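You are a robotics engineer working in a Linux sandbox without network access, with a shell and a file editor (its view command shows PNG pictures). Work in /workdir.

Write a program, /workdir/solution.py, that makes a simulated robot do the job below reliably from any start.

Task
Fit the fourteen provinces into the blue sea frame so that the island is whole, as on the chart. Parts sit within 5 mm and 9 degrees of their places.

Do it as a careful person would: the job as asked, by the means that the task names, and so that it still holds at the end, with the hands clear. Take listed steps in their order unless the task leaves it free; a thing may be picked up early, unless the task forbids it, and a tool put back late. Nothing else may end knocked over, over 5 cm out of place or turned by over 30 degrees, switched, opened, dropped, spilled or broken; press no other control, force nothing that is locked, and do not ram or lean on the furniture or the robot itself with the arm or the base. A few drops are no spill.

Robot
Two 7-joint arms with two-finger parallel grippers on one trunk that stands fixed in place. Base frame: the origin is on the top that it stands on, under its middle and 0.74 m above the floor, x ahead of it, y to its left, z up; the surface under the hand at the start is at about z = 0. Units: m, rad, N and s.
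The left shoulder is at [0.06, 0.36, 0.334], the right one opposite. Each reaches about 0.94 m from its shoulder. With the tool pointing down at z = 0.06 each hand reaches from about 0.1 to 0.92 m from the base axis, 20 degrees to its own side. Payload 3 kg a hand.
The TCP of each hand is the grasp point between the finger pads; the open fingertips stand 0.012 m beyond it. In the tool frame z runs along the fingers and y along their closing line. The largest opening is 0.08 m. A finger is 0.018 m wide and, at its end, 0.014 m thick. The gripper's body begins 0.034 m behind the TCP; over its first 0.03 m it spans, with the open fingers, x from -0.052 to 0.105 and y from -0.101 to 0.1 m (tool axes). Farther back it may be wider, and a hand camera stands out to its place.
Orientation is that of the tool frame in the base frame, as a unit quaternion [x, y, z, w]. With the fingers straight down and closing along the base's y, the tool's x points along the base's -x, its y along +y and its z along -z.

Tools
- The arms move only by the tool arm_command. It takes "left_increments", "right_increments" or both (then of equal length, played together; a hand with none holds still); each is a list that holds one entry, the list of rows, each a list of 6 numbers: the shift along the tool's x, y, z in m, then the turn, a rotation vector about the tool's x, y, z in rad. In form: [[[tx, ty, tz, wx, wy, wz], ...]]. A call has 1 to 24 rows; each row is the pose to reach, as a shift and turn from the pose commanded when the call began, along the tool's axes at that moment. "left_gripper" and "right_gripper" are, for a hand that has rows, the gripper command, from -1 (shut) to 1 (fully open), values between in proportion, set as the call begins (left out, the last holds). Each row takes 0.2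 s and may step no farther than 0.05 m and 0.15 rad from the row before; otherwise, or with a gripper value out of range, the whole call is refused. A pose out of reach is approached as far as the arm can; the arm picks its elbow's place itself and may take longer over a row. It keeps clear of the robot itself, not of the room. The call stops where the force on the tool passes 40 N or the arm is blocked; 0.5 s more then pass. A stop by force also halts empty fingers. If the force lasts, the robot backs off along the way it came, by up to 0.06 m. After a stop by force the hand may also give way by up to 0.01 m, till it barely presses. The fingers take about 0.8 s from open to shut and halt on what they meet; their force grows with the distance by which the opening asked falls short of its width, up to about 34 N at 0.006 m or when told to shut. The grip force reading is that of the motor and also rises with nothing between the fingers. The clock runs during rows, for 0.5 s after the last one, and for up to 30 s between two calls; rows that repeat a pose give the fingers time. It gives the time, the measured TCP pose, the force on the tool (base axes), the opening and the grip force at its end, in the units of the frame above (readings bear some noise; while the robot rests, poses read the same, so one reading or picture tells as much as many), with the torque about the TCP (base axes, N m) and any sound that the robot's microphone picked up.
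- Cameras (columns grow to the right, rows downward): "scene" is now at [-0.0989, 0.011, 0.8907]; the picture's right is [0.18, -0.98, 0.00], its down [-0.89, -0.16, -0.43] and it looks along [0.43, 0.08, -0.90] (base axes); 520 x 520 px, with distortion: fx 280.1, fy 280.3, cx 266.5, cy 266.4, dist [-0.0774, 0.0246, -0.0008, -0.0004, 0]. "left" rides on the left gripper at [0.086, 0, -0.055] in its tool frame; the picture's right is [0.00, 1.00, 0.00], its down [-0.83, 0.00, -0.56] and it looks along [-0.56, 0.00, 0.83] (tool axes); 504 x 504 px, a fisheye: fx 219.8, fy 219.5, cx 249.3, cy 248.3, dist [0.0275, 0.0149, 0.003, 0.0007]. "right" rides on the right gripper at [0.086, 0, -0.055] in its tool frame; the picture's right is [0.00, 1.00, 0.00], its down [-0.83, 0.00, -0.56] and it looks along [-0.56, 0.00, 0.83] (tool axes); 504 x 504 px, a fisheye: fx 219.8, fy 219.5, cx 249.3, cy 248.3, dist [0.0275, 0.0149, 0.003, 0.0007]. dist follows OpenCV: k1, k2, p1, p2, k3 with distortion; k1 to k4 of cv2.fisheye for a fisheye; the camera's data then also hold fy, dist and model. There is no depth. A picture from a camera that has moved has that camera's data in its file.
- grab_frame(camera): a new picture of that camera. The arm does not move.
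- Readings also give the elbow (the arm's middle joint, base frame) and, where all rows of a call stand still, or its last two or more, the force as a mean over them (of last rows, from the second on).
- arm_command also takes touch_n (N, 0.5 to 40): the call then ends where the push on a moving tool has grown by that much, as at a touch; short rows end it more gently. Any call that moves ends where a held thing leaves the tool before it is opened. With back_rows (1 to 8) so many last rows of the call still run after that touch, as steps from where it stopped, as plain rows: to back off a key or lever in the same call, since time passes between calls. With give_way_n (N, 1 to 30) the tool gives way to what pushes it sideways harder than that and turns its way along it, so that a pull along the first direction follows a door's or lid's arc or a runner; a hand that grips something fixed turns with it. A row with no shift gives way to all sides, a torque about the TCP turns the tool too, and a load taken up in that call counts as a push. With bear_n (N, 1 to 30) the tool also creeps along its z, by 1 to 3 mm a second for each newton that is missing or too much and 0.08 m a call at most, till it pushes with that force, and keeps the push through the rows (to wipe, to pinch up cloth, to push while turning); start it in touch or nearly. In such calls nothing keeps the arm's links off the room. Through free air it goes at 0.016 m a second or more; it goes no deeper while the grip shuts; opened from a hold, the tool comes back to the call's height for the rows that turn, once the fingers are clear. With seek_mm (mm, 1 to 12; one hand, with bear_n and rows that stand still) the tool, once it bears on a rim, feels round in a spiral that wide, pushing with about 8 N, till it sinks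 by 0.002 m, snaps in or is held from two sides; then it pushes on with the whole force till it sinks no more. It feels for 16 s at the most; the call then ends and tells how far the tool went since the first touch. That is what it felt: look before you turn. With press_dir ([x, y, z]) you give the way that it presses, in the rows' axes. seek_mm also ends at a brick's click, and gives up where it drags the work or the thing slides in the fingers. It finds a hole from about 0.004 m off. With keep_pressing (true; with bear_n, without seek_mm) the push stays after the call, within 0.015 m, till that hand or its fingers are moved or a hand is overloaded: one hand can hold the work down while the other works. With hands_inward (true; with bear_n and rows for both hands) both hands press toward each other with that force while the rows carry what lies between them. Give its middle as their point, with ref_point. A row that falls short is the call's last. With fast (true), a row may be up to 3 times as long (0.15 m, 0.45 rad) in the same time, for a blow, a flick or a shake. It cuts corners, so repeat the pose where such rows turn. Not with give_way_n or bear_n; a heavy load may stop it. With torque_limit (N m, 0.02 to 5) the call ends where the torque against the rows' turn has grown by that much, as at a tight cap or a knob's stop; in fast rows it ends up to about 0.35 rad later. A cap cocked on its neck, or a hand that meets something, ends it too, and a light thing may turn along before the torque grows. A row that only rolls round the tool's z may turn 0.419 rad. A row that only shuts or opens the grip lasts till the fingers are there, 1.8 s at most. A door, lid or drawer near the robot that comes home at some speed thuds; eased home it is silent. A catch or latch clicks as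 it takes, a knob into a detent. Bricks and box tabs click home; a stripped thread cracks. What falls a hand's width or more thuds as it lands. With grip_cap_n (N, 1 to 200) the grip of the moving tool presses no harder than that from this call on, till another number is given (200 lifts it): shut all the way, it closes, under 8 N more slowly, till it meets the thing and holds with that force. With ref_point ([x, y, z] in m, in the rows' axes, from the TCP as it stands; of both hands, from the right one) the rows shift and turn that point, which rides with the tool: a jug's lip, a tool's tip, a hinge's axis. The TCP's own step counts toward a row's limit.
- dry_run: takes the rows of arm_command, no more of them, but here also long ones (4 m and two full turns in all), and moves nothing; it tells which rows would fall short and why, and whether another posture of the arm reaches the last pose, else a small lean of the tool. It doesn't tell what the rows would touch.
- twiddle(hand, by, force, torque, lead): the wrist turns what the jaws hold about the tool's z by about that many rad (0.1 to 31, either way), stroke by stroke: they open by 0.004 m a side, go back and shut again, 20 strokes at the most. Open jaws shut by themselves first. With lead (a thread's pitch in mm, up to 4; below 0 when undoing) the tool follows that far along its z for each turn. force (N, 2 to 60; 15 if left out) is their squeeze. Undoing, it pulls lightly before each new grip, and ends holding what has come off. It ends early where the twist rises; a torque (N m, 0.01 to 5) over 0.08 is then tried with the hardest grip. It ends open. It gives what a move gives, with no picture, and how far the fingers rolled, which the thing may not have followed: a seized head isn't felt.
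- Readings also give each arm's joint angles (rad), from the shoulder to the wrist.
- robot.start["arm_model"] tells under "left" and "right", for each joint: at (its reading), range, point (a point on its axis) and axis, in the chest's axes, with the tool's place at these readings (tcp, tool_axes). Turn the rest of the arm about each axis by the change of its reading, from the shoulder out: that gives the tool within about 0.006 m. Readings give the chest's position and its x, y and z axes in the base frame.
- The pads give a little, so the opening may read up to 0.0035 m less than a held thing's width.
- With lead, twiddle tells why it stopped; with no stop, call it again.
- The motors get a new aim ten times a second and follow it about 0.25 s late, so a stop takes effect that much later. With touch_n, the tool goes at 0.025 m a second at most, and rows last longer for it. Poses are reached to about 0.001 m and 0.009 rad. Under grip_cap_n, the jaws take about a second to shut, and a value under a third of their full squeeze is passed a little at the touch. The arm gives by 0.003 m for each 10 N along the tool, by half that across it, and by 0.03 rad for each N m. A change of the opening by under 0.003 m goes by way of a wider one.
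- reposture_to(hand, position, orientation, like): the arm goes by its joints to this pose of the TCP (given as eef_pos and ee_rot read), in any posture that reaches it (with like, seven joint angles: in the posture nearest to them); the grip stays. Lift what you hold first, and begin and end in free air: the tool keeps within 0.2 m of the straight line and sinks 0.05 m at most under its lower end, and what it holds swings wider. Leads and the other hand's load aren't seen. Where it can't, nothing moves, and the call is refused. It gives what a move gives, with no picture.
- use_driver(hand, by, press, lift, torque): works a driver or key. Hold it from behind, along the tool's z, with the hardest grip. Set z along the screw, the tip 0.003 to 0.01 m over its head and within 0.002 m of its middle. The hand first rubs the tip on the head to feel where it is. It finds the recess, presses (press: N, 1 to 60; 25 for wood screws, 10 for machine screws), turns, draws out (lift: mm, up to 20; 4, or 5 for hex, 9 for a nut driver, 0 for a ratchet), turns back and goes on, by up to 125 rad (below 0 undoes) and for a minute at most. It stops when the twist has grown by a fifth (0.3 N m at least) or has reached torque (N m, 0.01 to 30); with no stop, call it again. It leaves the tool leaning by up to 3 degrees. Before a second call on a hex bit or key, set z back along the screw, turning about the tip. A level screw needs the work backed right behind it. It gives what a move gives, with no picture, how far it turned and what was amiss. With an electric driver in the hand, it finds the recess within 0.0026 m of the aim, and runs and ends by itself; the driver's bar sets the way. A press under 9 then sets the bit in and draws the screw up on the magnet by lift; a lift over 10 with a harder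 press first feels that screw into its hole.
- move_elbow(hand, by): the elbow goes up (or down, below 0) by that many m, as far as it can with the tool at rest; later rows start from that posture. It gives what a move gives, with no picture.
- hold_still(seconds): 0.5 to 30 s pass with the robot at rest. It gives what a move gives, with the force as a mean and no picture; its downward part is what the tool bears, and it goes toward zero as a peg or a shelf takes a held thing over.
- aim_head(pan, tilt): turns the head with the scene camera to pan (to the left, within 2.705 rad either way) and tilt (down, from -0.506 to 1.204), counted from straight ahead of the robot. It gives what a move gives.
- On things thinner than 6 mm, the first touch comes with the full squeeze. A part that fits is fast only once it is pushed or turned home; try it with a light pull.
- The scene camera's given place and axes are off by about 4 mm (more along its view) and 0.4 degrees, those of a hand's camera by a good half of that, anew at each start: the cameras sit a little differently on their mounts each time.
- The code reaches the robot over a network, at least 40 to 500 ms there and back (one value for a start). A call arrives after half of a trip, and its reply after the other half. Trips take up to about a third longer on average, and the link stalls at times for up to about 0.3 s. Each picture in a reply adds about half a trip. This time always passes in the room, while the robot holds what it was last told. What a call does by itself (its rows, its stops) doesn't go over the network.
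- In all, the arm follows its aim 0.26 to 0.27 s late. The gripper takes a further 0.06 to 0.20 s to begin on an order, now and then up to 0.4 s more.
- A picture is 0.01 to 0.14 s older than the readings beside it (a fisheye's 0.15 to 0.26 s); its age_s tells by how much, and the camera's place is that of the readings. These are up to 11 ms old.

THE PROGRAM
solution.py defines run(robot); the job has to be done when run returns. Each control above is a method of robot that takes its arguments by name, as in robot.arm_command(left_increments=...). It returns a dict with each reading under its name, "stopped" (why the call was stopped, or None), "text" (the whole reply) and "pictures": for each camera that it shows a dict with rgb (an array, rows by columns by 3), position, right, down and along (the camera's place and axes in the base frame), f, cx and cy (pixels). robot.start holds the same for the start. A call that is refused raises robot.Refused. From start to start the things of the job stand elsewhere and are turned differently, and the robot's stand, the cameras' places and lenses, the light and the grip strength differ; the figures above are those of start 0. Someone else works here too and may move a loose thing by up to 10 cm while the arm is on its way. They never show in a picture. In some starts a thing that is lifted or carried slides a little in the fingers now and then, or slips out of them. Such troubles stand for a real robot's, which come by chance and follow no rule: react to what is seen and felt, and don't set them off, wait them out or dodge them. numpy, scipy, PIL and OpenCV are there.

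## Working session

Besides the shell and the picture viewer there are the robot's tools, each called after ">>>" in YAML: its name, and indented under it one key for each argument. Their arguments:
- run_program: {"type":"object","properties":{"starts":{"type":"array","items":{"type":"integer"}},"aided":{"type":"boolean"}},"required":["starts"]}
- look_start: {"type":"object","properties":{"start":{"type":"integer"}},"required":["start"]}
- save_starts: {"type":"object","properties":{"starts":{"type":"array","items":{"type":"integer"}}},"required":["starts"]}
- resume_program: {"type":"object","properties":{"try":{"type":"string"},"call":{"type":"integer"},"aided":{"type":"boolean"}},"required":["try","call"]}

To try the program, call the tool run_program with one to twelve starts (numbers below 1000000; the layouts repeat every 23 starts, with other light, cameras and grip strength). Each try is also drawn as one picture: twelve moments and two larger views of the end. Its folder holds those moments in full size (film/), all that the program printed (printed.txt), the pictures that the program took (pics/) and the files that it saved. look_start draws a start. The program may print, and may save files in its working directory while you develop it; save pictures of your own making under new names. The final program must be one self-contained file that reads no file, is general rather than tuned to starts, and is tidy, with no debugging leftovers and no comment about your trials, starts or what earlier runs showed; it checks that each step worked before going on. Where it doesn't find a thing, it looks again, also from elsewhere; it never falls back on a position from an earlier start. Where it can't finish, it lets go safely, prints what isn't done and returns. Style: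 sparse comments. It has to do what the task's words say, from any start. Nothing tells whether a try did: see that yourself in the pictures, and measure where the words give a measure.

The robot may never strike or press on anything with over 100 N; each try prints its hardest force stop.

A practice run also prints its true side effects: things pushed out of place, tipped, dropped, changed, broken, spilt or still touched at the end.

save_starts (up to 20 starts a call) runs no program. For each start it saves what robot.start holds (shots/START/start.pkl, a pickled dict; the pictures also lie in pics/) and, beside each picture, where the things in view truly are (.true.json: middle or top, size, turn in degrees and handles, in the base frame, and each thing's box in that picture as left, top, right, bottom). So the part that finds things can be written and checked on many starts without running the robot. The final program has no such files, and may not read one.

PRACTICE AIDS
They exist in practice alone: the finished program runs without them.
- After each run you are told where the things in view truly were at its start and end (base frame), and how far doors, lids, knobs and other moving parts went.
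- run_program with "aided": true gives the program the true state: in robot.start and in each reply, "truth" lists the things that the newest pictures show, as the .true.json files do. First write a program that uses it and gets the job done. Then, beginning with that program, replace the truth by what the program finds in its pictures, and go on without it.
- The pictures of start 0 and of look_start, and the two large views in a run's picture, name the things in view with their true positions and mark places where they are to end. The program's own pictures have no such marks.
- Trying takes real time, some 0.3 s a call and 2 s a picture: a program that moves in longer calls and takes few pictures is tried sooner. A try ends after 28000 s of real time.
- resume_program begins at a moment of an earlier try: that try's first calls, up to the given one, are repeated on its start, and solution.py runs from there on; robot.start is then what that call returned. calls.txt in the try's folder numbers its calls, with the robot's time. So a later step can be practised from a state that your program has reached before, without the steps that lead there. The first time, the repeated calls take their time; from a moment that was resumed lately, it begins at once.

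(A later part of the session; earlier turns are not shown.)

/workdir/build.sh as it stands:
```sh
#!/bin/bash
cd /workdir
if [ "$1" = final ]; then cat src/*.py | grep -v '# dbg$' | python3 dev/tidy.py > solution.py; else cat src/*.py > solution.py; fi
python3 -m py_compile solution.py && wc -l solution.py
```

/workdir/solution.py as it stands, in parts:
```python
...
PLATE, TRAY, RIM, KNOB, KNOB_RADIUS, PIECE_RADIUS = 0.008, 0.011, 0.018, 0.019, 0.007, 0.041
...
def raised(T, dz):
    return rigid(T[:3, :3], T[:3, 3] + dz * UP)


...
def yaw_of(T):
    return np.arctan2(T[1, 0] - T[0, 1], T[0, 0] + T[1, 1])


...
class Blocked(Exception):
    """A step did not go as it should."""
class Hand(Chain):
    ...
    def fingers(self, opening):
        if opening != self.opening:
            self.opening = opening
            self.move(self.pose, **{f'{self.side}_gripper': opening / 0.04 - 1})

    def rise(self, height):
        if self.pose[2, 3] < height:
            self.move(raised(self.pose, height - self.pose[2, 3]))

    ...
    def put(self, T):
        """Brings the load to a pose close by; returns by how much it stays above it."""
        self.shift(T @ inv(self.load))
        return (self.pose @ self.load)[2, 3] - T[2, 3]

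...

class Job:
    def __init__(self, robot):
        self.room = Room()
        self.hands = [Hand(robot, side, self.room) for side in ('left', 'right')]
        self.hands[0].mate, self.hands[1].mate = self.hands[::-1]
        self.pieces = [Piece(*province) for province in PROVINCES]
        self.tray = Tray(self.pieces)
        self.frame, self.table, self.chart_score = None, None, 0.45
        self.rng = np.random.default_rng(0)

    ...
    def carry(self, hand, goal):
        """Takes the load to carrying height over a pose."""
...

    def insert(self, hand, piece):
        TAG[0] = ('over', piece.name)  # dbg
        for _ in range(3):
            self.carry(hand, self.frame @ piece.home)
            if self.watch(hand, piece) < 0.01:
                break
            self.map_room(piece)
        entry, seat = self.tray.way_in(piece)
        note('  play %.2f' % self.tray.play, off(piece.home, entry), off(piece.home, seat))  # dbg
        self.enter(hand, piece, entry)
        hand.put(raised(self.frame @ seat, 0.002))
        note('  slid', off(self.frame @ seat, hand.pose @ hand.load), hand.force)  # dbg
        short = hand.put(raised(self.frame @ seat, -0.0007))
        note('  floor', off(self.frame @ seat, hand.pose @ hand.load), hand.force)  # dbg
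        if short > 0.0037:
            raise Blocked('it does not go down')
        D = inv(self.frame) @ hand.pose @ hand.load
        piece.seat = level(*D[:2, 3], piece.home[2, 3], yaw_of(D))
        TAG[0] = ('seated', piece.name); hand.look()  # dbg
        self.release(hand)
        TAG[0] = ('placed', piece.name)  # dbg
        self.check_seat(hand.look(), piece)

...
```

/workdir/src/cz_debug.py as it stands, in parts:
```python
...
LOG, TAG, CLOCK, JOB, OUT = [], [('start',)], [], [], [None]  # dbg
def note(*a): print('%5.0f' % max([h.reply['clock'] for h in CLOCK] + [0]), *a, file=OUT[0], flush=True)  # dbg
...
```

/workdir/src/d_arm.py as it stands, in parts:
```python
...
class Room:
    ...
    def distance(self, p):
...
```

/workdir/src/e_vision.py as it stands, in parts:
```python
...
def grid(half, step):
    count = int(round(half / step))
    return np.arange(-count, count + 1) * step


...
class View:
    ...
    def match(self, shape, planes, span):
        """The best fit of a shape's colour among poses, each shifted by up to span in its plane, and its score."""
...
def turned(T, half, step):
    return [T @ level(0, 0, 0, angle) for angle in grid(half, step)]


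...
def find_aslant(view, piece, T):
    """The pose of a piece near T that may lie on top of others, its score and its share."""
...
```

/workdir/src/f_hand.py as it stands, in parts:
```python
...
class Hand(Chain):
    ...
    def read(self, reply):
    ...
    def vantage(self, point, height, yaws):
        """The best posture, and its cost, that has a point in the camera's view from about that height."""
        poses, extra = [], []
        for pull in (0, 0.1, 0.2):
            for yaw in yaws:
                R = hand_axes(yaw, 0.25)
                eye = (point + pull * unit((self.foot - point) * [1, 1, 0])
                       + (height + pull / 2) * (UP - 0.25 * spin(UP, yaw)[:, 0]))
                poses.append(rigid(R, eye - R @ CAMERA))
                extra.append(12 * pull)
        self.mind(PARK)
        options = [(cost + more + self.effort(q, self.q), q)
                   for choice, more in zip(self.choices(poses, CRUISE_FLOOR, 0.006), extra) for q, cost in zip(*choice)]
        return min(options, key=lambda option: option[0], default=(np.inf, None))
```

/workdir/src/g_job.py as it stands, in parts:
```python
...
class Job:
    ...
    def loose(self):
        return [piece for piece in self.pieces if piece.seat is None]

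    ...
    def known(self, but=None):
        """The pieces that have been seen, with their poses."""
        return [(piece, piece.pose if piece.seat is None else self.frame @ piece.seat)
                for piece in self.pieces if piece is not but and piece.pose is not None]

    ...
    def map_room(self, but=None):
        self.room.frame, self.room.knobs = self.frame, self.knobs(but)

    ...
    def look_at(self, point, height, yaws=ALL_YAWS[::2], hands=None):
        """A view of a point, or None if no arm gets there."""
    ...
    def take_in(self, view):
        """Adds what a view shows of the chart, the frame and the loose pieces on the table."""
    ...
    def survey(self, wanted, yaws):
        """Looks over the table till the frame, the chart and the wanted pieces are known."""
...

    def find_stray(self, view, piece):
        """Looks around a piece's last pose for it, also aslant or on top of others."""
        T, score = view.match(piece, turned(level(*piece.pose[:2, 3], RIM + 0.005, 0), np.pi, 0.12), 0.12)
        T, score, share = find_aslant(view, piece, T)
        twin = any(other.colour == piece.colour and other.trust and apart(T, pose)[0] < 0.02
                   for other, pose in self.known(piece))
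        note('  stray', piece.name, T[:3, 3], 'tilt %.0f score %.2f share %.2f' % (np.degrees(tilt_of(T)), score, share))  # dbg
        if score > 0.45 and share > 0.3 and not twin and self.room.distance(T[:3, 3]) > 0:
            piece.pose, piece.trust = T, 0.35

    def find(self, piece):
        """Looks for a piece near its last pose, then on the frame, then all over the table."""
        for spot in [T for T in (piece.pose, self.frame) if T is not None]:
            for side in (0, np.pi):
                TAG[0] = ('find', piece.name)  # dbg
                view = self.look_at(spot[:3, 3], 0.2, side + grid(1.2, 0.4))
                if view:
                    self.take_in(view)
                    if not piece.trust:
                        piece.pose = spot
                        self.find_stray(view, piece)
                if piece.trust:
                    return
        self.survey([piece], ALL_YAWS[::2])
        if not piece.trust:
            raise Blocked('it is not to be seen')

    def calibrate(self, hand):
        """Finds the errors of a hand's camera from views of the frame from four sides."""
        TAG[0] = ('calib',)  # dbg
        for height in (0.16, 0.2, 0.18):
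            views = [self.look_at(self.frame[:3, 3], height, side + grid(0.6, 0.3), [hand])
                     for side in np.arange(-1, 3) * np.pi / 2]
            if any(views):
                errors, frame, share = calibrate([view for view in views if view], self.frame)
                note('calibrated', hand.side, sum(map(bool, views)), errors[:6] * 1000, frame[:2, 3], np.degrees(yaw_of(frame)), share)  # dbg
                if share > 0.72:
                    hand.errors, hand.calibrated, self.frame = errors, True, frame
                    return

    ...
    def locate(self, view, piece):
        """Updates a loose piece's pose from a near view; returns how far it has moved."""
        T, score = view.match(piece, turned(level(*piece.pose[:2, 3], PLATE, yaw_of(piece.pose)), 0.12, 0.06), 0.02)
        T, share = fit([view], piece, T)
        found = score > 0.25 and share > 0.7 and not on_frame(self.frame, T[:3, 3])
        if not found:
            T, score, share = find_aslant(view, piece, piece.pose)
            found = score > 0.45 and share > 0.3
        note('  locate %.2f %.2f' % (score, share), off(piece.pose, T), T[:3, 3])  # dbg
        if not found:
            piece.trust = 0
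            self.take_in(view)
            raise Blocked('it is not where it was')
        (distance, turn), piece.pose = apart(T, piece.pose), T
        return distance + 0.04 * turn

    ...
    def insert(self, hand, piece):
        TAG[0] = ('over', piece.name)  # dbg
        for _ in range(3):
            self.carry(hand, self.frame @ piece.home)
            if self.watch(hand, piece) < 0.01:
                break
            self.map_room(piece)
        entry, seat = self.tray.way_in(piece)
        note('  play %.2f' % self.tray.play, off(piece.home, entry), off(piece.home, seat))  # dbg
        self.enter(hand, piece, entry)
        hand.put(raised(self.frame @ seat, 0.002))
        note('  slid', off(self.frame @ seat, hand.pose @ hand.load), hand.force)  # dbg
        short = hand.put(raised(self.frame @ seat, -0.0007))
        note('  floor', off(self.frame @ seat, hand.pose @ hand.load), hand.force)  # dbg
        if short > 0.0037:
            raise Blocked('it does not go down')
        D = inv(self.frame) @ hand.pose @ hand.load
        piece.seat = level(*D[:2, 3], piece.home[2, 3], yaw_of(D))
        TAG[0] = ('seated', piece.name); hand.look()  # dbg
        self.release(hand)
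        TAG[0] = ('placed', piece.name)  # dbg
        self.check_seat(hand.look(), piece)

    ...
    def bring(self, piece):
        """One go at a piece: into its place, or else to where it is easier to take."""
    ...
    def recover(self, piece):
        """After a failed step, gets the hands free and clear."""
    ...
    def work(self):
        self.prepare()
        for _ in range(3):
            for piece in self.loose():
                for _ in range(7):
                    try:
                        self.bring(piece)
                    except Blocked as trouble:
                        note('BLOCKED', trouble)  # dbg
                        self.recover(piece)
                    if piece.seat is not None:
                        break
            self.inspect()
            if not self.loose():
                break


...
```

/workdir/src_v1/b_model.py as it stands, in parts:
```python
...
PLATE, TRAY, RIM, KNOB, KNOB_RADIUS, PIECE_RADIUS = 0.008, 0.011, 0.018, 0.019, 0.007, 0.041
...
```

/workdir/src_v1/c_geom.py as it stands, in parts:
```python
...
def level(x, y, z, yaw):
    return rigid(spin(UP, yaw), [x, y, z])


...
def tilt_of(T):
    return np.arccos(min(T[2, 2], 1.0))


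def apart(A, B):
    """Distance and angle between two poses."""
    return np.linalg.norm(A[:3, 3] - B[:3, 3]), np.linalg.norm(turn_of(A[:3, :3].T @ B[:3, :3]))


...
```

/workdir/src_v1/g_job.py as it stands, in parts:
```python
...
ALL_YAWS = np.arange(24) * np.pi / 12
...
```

```bash
cd /workdir; cp -r src dev/src_before_find; python3 - <<'E'
import re
p='src/g_job.py'; s=open(p).read()
old=s[s.index('    def find_stray(self, view, piece):'):s.index('    def calibrate(self, hand):')]
new='''    def find_stray(self, view, piece, spot):
        """Looks around a spot for a piece that may lie aslant or on top of others."""
        T, score = view.match(piece, turned(level(*spot[:2], RIM + 0.005, 0), np.pi, 0.12), 0.12)
        T, score, share = find_aslant(view, piece, T)
        twin = any(other.colour == piece.colour and other.trust and apart(T, pose)[0] < 0.02
                   for other, pose in self.known(piece))
        note('  stray', piece.name, T[:3, 3], 'tilt %.0f score %.2f share %.2f' % (np.degrees(tilt_of(T)), score, share))  # dbg
        if score > 0.55 and share > 0.35 and not twin and self.room.distance(T[:3, 3]) > 0:
            piece.pose, piece.trust = T, 0.35

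    def find_near(self, piece, spot):
        """Looks at a spot from two sides; returns whether the piece was found."""
        for side in (0, np.pi):
            TAG[0] = ('find', piece.name)  # dbg
            view = self.look_at(spot, 0.2, side + grid(1.2, 0.4))
            if view:
                self.take_in(view)
                if not piece.trust:
                    self.find_stray(view, piece, spot)
            if piece.trust:
                return True
        return False

    def find(self, piece):
        """Looks for a piece near its last pose, on the frame, all over the table, and on top of the others."""
        if not any(self.find_near(piece, T[:3, 3]) for T in (piece.pose, self.frame) if T is not None):
            self.survey([piece], ALL_YAWS[::2])
        return piece.trust or any(self.find_near(piece, other.pose[:3, 3]) for other in self.loose() if other.trust)

'''
s=s.replace(old,new)
s=s.replace("found = score > 0.45 and share > 0.3\n","found = score > 0.55 and share > 0.35\n")
s=s.replace('''        if not piece.trust:
            self.find(piece)
        self.map_room(piece)
''','''        self.map_room(piece)
''')
s=s.replace('''                for _ in range(7):
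                    try:
                        self.bring(piece)
                    except Blocked as trouble:
                        note('BLOCKED', trouble)  # dbg
                        self.recover(piece)
                    if piece.seat is not None:
                        break
''','''                for _ in range(7):
                    if piece.seat is not None or not (piece.trust or self.find(piece)):
                        break
                    try:
                        self.bring(piece)
                    except Blocked as trouble:
                        note('BLOCKED', trouble)  # dbg
                        self.recover(piece)
''')
open(p,'w').write(s)
p='src/f_hand.py'; s=open(p).read()
s=s.replace("for pull in (0, 0.1, 0.2):","for pull in (0, 0.1, 0.2, -0.08):").replace("(height + pull / 2)","(height + max(pull, 0) / 2)").replace("extra.append(12 * pull)","extra.append(12 * abs(pull))")
open(p,'w').write(s)
E
diff -r src dev/src_before_find | head -120; ./build.sh; cat dev/sabotage.txt; cat dev/rep.py | head -40
```

```text
diff -r src/f_hand.py dev/src_before_find/f_hand.py
131c131
<         for pull in (0, 0.1, 0.2, -0.08):
---
>         for pull in (0, 0.1, 0.2):
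135c135
<                        + (height + max(pull, 0) / 2) * (UP - 0.25 * spin(UP, yaw)[:, 0]))
---
>                        + (height + pull / 2) * (UP - 0.25 * spin(UP, yaw)[:, 0]))
137c137
<                 extra.append(12 * abs(pull))
---
>                 extra.append(12 * pull)
diff -r src/g_job.py dev/src_before_find/g_job.py
102,104c102,104
<     def find_stray(self, view, piece, spot):
<         """Looks around a spot for a piece that may lie aslant or on top of others."""
<         T, score = view.match(piece, turned(level(*spot[:2], RIM + 0.005, 0), np.pi, 0.12), 0.12)
---
>     def find_stray(self, view, piece):
>         """Looks around a piece's last pose for it, also aslant or on top of others."""
>         T, score = view.match(piece, turned(level(*piece.pose[:2, 3], RIM + 0.005, 0), np.pi, 0.12), 0.12)
109c109
<         if score > 0.55 and share > 0.35 and not twin and self.room.distance(T[:3, 3]) > 0:
---
>         if score > 0.45 and share > 0.3 and not twin and self.room.distance(T[:3, 3]) > 0:
112,124d111
<     def find_near(self, piece, spot):
<         """Looks at a spot from two sides; returns whether the piece was found."""
<         for side in (0, np.pi):
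<             TAG[0] = ('find', piece.name)  # dbg
<             view = self.look_at(spot, 0.2, side + grid(1.2, 0.4))
<             if view:
<                 self.take_in(view)
<                 if not piece.trust:
<                     self.find_stray(view, piece, spot)
<             if piece.trust:
<                 return True
<         return False
< 
126,129c113,127
<         """Looks for a piece near its last pose, on the frame, all over the table, and on top of the others."""
<         if not any(self.find_near(piece, T[:3, 3]) for T in (piece.pose, self.frame) if T is not None):
<             self.survey([piece], ALL_YAWS[::2])
<         return piece.trust or any(self.find_near(piece, other.pose[:3, 3]) for other in self.loose() if other.trust)
---
>         """Looks for a piece near its last pose, then on the frame, then all over the table."""
>         for spot in [T for T in (piece.pose, self.frame) if T is not None]:
>             for side in (0, np.pi):
>                 TAG[0] = ('find', piece.name)  # dbg
>                 view = self.look_at(spot[:3, 3], 0.2, side + grid(1.2, 0.4))
>                 if view:
>                     self.take_in(view)
>                     if not piece.trust:
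>                         piece.pose = spot
>                         self.find_stray(view, piece)
>                 if piece.trust:
>                     return
>         self.survey([piece], ALL_YAWS[::2])
>         if not piece.trust:
>             raise Blocked('it is not to be seen')
165c163
<             found = score > 0.55 and share > 0.35
---
>             found = score > 0.45 and share > 0.3
452a451,452
>         if not piece.trust:
>             self.find(piece)
546,547d545
<                     if piece.seat is not None or not (piece.trust or self.find(piece)):
<                         break
552a551,552
>                     if piece.seat is not None:
>                         break
1440 solution.py
DROPS = {'eastern purple': (0.0, -0.16), 'southern red': (0.0, -0.035), 'north-east pink': (0.06, 0.025), 'inland teal': (0.0, 0.0), 'north-west yellow': (0.02, -0.01), 'southern orange': (0.06, 0.04), 'western orange': (0.0, 0.0), 'south-west pink': (0.01, 0.01)}  # dbg
def sabotage(job, hand, piece):  # dbg
    if piece.name in DROPS:  # dbg
        T = raised(job.frame @ piece.home @ level(*DROPS.pop(piece.name), 0, 0.3), CARRY - TRAY)  # dbg
        with suppress(Blocked): hand.put(T)  # dbg
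        note('SABOTAGE', piece.name, (hand.pose @ hand.load)[:3, 3]); hand.fingers(0.03); hand.fingers(0)  # dbg
        raise Blocked('let go on purpose')  # dbg
# summary of a debug run: events and, for aided runs, the end state against the truth
exec(open('/workdir/dev/lib.py').read())
import re
def things(e):
    t=e.get('truth') or []
    return t['things'] if isinstance(t,dict) else t
def true_pose3(x):
    c=[p for p in PIECES if p.name.split()[-1]==x['name'].split()[0]]
    return true_pose(x)
def state(e):
    T=things(e); f=[x for x in T if 'sea frame' in x['name']]
    F=level(*f[0]['centre'][:2],RIM,np.radians(f[0]['yaw'])) if f else None
    return F,{p.name:(P,x) for (p,P),x in ((true_pose(x),x) for x in T if 'province piece' in x['name'])}
if __name__=='__main__':
  for d in sys.argv[1:]:
    txt=sum((open(d+f).read().split('\n') for f in ('/notes.txt','/printed.txt') if os.path.exists(d+f)),[])
    print('#####',d)
    ins=[int(l.split('IN after')[1].split()[0]) for l in txt if 'IN after' in l]
    print('retries',ins,'calib',[l.split()[-1][:4] for l in txt if 'calibrated' in l])
    for l in txt:
        if re.search('BLOCKED|STOP|SOUND|REFUSED|OTHER|stray|Not done|Stopped|Trace|Error|free frame|set down|blocked|UNSEATED|SABOTAGE|perched',l) or ('==' in l and 'direct' not in l): print(l[:230])
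    if os.path.exists(d+'/log.pkl'):
        L=pickle.load(open(d+'/log.pkl','rb')); F,P=None,{}
        for e in L[-2:]:
            f,p=state(e); F=f if f is not None else F; P.update(p)
        if F is not None:
            D={p.name:inv(F@p.home)@P[p.name][0] for p in PIECES if p.name in P}
            print('end: %d seen, worst %.1f mm %.1f deg, z %.1f..%.1f'%(len(D),max(np.hypot(*v[:2,3]) for v in D.values())*1e3,np.degrees(max(abs(yaw_of(v)) for v in D.values())),min(v[2,3] for v in D.values())*1e3,max(v[2,3] for v in D.values())*1e3),'clock',L[-1]['clock'])
```

```bash
cd /workdir; python3 - <<'E'
s=open('solution.py').read()
hook='''
DROPS = {'eastern green': 'south-west pink'}
def sabotage(job, hand, piece):
    if piece.name in DROPS:
        name = DROPS.pop(piece.name)
        other = min((p for p in job.loose() if p is not piece), key=lambda p: -min(np.linalg.norm(p.pose[:2,3]-job.frame[:2,3]), 0.3) + 3*abs(p.pose[0,3]-0.38))
        load = hand.load
        job.carry(hand, level(*(other.pose[:2,3] + [0.028, 0.0]), PLATE, yaw_of(hand.pose @ load)))
        hand.put(raised(hand.pose @ load, -0.015))
        note('SABOTAGE', piece.name, other.name, (hand.pose @ hand.load)[:3, 3]); hand.fingers(0.03); hand.rise(0.08); hand.fingers(0)
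        job.carry(hand, job.frame @ piece.home)
        raise Blocked('let go on purpose')
'''
s=s.replace("class Job:",hook+"\nclass Job:").replace("    def insert(self, hand, piece):\n","    def insert(self, hand, piece):\n        sabotage(self, hand, piece)\n")
open('solution.py','w').write(s)
E
python3 -m py_compile solution.py && echo ok
```

```text
ok
```

>>> run_program:
  starts: [34,43,5]
  aided: true

```text
start 34: the program ran to its end; ended at 912 s after 630 calls; force stops 0; side effects: none; picture: runs/019_start34/film.png
truly, at the start (base frame, m): blue sea frame middle [0.146, 0.194, 0.009], turned -178.0 degrees; yellow province piece middle [0.338, 0.459, 0.014], turned -152.0 degrees; green province piece middle [0.099, 0.472, 0.014], turned 0.0 degrees; pink province piece middle [0.457, -0.024, 0.014], turned 120.0 degrees; orange province piece middle [0.354, -0.1, 0.014], turned -158.0 degrees; purple province piece middle [0.4, 0.657, 0.014], turned -88.0 degrees; red province piece middle [0.583, 0.711, 0.014], turned 146.0 degrees; teal province piece middle [0.219, 0.511, 0.014], turned -3.0 degrees; yellow province piece middle [0.366, 0.099, 0.014], turned -178.0 degrees; green province piece middle [0.25, -0.047, 0.014], turned 172.0 degrees; pink province piece middle [0.477, 0.423, 0.014], turned -106.0 degrees; orange province piece middle [0.086, 0.561, 0.014], turned -118.0 degrees; red province piece middle [0.561, 0.615, 0.014], turned -60.0 degrees; purple province piece middle [0.456, 0.088, 0.014], turned -68.0 degrees; teal province piece middle [0.396, 0.183, 0.014], turned -57.0 degrees; island chart middle [0.651, 0.293, 0.133], turned -90.0 degrees
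truly, at the end (base frame, m): blue sea frame middle [0.161, 0.162, 0.009], turned -180.0 degrees; yellow province piece middle [0.207, 0.103, 0.025], turned 179.0 degrees; green province piece middle [0.154, 0.111, 0.025], turned 180.0 degrees; pink province piece middle [0.096, 0.102, 0.025], turned 179.0 degrees; orange province piece middle [0.251, 0.152, 0.025], turned 179.0 degrees; purple province piece middle [0.2, 0.187, 0.025], turned -180.0 degrees; red province piece middle [0.198, 0.145, 0.025], turned 180.0 degrees; teal province piece middle [0.15, 0.168, 0.025], turned -179.0 degrees; yellow province piece middle [0.122, 0.144, 0.025], turned 180.0 degrees; green province piece middle [0.067, 0.143, 0.025], turned 180.0 degrees; pink province piece middle [0.253, 0.206, 0.025], turned -180.0 degrees; orange province piece middle [0.194, 0.222, 0.025], turned -180.0 degrees; red province piece middle [0.145, 0.22, 0.025], turned -180.0 degrees; purple province piece middle [0.104, 0.196, 0.025], turned 180.0 degrees; teal province piece middle [0.059, 0.197, 0.025], turned -180.0 degrees

start 43: the program ran to its end; ended at 635 s after 549 calls; force stops 0; side effects: none; picture: runs/019_start43/film.png
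truly, at the start (base frame, m): blue sea frame middle [0.337, 0.04, 0.009], turned -90.0 degrees; yellow province piece middle [0.339, 0.228, 0.014], turned -178.0 degrees; green province piece middle [0.211, 0.241, 0.014], turned -155.0 degrees; pink province piece middle [0.523, -0.344, 0.014], turned -174.0 degrees; orange province piece middle [0.187, -0.105, 0.014], turned 90.0 degrees; purple province piece middle [0.507, 0.424, 0.014], turned -13.0 degrees; red province piece middle [0.173, 0.099, 0.014], turned -60.0 degrees; teal province piece middle [0.613, 0.337, 0.014], turned 85.0 degrees; yellow province piece middle [0.39, -0.355, 0.014], turned -172.0 degrees; green province piece middle [0.085, -0.136, 0.014], turned -178.0 degrees; pink province piece middle [0.233, 0.462, 0.014], turned 39.0 degrees; orange province piece middle [0.297, 0.353, 0.014], turned -29.0 degrees; red province piece middle [0.351, 0.524, 0.014], turned 93.0 degrees; purple province piece middle [0.382, -0.159, 0.014], turned -103.0 degrees; teal province piece middle [0.265, -0.199, 0.014], turned -55.0 degrees; island chart middle [0.624, -0.02, 0.133], turned -91.0 degrees
truly, at the end (base frame, m): blue sea frame middle [0.337, 0.04, 0.009], turned -90.0 degrees; yellow province piece middle [0.397, 0.085, 0.025], turned -91.0 degrees; green province piece middle [0.387, 0.032, 0.025], turned -91.0 degrees; pink province piece middle [0.396, -0.026, 0.025], turned -91.0 degrees; orange province piece middle [0.348, 0.13, 0.025], turned -92.0 degrees; purple province piece middle [0.313, 0.08, 0.025], turned -91.0 degrees; red province piece middle [0.354, 0.077, 0.025], turned -91.0 degrees; teal province piece middle [0.331, 0.028, 0.025], turned -90.0 degrees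; yellow province piece middle [0.355, 0.001, 0.025], turned -90.0 degrees; green province piece middle [0.357, -0.055, 0.025], turned -90.0 degrees; pink province piece middle [0.293, 0.132, 0.025], turned -90.0 degrees; orange province piece middle [0.277, 0.074, 0.025], turned -90.0 degrees; red province piece middle [0.279, 0.024, 0.025], turned -90.0 degrees; purple province piece middle [0.303, -0.018, 0.025], turned -90.0 degrees; teal province piece middle [0.302, -0.062, 0.025], turned -90.0 degrees

start 5: the program ran to its end; ended at 628 s after 555 calls; force stops 0; side effects: none; picture: runs/019_start5/film.png
truly, at the start (base frame, m): blue sea frame middle [0.296, -0.032, 0.009], turned -5.0 degrees; yellow province piece middle [0.332, 0.265, 0.014], turned 178.0 degrees; green province piece middle [0.447, 0.315, 0.014], turned 135.0 degrees; pink province piece middle [0.498, -0.395, 0.014], turned -157.0 degrees; orange province piece middle [0.254, -0.205, 0.014], turned 157.0 degrees; purple province piece middle [0.441, 0.225, 0.014], turned 2.0 degrees; red province piece middle [0.242, 0.219, 0.014], turned 99.0 degrees; teal province piece middle [0.495, 0.05, 0.014], turned 174.0 degrees; yellow province piece middle [0.23, -0.405, 0.014], turned 41.0 degrees; green province piece middle [0.353, -0.349, 0.014], turned -179.0 degrees; pink province piece middle [0.459, 0.137, 0.014], turned -84.0 degrees; orange province piece middle [0.087, 0.068, 0.014], turned -77.0 degrees; red province piece middle [0.363, 0.134, 0.014], turned 174.0 degrees; purple province piece middle [0.47, -0.208, 0.014], turned -57.0 degrees; teal province piece middle [0.141, -0.219, 0.014], turned -18.0 degrees; island chart middle [0.646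, -0.051, 0.133], turned -91.0 degrees
truly, at the end (base frame, m): blue sea frame middle [0.296, -0.032, 0.009], turned -5.0 degrees; yellow province piece middle [0.256, 0.031, 0.025], turned -6.0 degrees; green province piece middle [0.308, 0.018, 0.025], turned -5.0 degrees; pink province piece middle [0.366, 0.021, 0.025], turned -6.0 degrees; orange province piece middle [0.207, -0.014, 0.025], turned -6.0 degrees; purple province piece middle [0.255, -0.053, 0.025], turned -5.0 degrees; red province piece middle [0.261, -0.011, 0.025], turned -6.0 degrees; teal province piece middle [0.307, -0.039, 0.025], turned -5.0 degrees; yellow province piece middle [0.336, -0.017, 0.025], turned -5.0 degrees; green province piece middle [0.392, -0.021, 0.025], turned -5.0 degrees; pink province piece middle [0.201, -0.068, 0.025], turned -5.0 degrees; orange province piece middle [0.258, -0.088, 0.025], turned -5.0 degrees; red province piece middle [0.308, -0.09, 0.025], turned -5.0 degrees; purple province piece middle [0.351, -0.071, 0.025], turned -5.0 degrees; teal province piece middle [0.395, -0.076, 0.025], turned -5.0 degrees
```

```bash
cd /workdir; python3 dev/rep.py runs/019_start34 runs/019_start43 runs/019_start5
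```

```text
##### runs/019_start34
retries [0, 0, 0, 0, 0, 0, 0, 0, 0, 0, 0, 0, 0, 0] calib ['0.92', '0.99']
   86 free frame (array([ 0.015, -0.035]), 'right', np.float64(0.5774748871915294), array([-0.132, -0.03 ,  0.007]))
  234 BLOCKED the right arm cannot take it there
  240   set down [0.262 0.001 0.008]
  279 == southern red left [0.26 0.  ] 2.02 lean 0.00 [-0.461  0.491  0.     2.178 -0.     0.472 -1.242] [ 1.064  0.369  0.     2.639 -0.     0.134 -1.289]
  323   set down [0.26  0.    0.008]
  499 == drag northern green left [0.122 0.502] 11.64 lean -0.43 width 0.014 [-2.039  0.475  0.705  2.747  2.744 -0.504  0.656]
  526 == drag northern green left [0.151 0.531] 3.76 lean 0.64 width 0.014 [-1.139  0.017  0.013  2.98  -0.051  0.844 -0.011]
  576 OTHER left [ 1.007 -0.001 -0.272  2.889 -0.403  0.714 -0.211] [ 0.529 -0.002  0.209  2.889 -0.403  0.721 -0.208] [0.031 0.031]
  613 BLOCKED it stayed behind
  713 OTHER left [-0.184  0.016 -0.442  2.901  0.042  0.78  -0.21 ] [-0.59   0.016 -0.04   2.897  0.031  0.784 -0.201] [0.028 0.029]
end: 14 seen, worst 2.6 mm 1.0 deg, z 0.0..0.0 clock 901.7
##### runs/019_start43
retries [0, 0, 0, 0, 0, 0, 0, 0, 0, 0, 0, 0, 0, 0] calib ['1.0', '1.0']
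  168 BLOCKED the left arm cannot take it there
  174   set down [ 0.34  -0.16   0.008]
  219 BLOCKED it stayed behind
  317 BLOCKED it is not where it was
end: 14 seen, worst 2.3 mm 2.0 deg, z 0.0..0.0 clock 625.3
##### runs/019_start5
retries [0, 0, 0, 0, 0, 0, 0, 0, 0, 0, 0, 0, 0, 0] calib ['0.99', '0.99']
  114 BLOCKED it is not where it was
  158 SABOTAGE eastern green north-west yellow [0.364 0.258 0.043]
  167 BLOCKED let go on purpose
  172   stray eastern green [ 0.492 -0.055  0.027] tilt 11 score 0.26 share 0.00
  177   stray eastern green [ 0.401 -0.123  0.038] tilt 26 score 0.26 share 0.05
  181   stray eastern green [ 0.375 -0.102  0.027] tilt 12 score 0.26 share 0.07
  185   stray eastern green [ 0.307 -0.135  0.026] tilt 12 score 0.26 share 0.03
end: 14 seen, worst 2.5 mm 1.0 deg, z 0.0..0.0 clock 618.4
```

```bash
cd /workdir; ./build.sh final; grep -n -i "dbg\|note(\|TAG\|LOG\|pickle\|truth\|sabot\|open(" solution.py; python3 -m pyflakes solution.py 2>/dev/null; cp solution.py dev/final_a.py; md5sum solution.py
```

```text
1382 solution.py
59:# Logarithms of red and of blue over green, less those of the bare wood.
442:        tint = np.log(np.maximum(self.rgb, 0) + 4)
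794:    def vantage(self, point, height, yaws):
909:        options = [(*hand.vantage(point, height, yaws), hand) for hand in hands or self.hands]
1279:            staged = slide or self.plan(piece.pose, self.free_spots(piece), ANY_GRIPS, self.hands, piece.failed)
1280:            if staged and (not direct or staged.cost + 1.5 < direct.cost):
1281:                plan = staged
c182d43b5a23860c86008f6afbf8fcb5  solution.pyunused ['run', '_']
```

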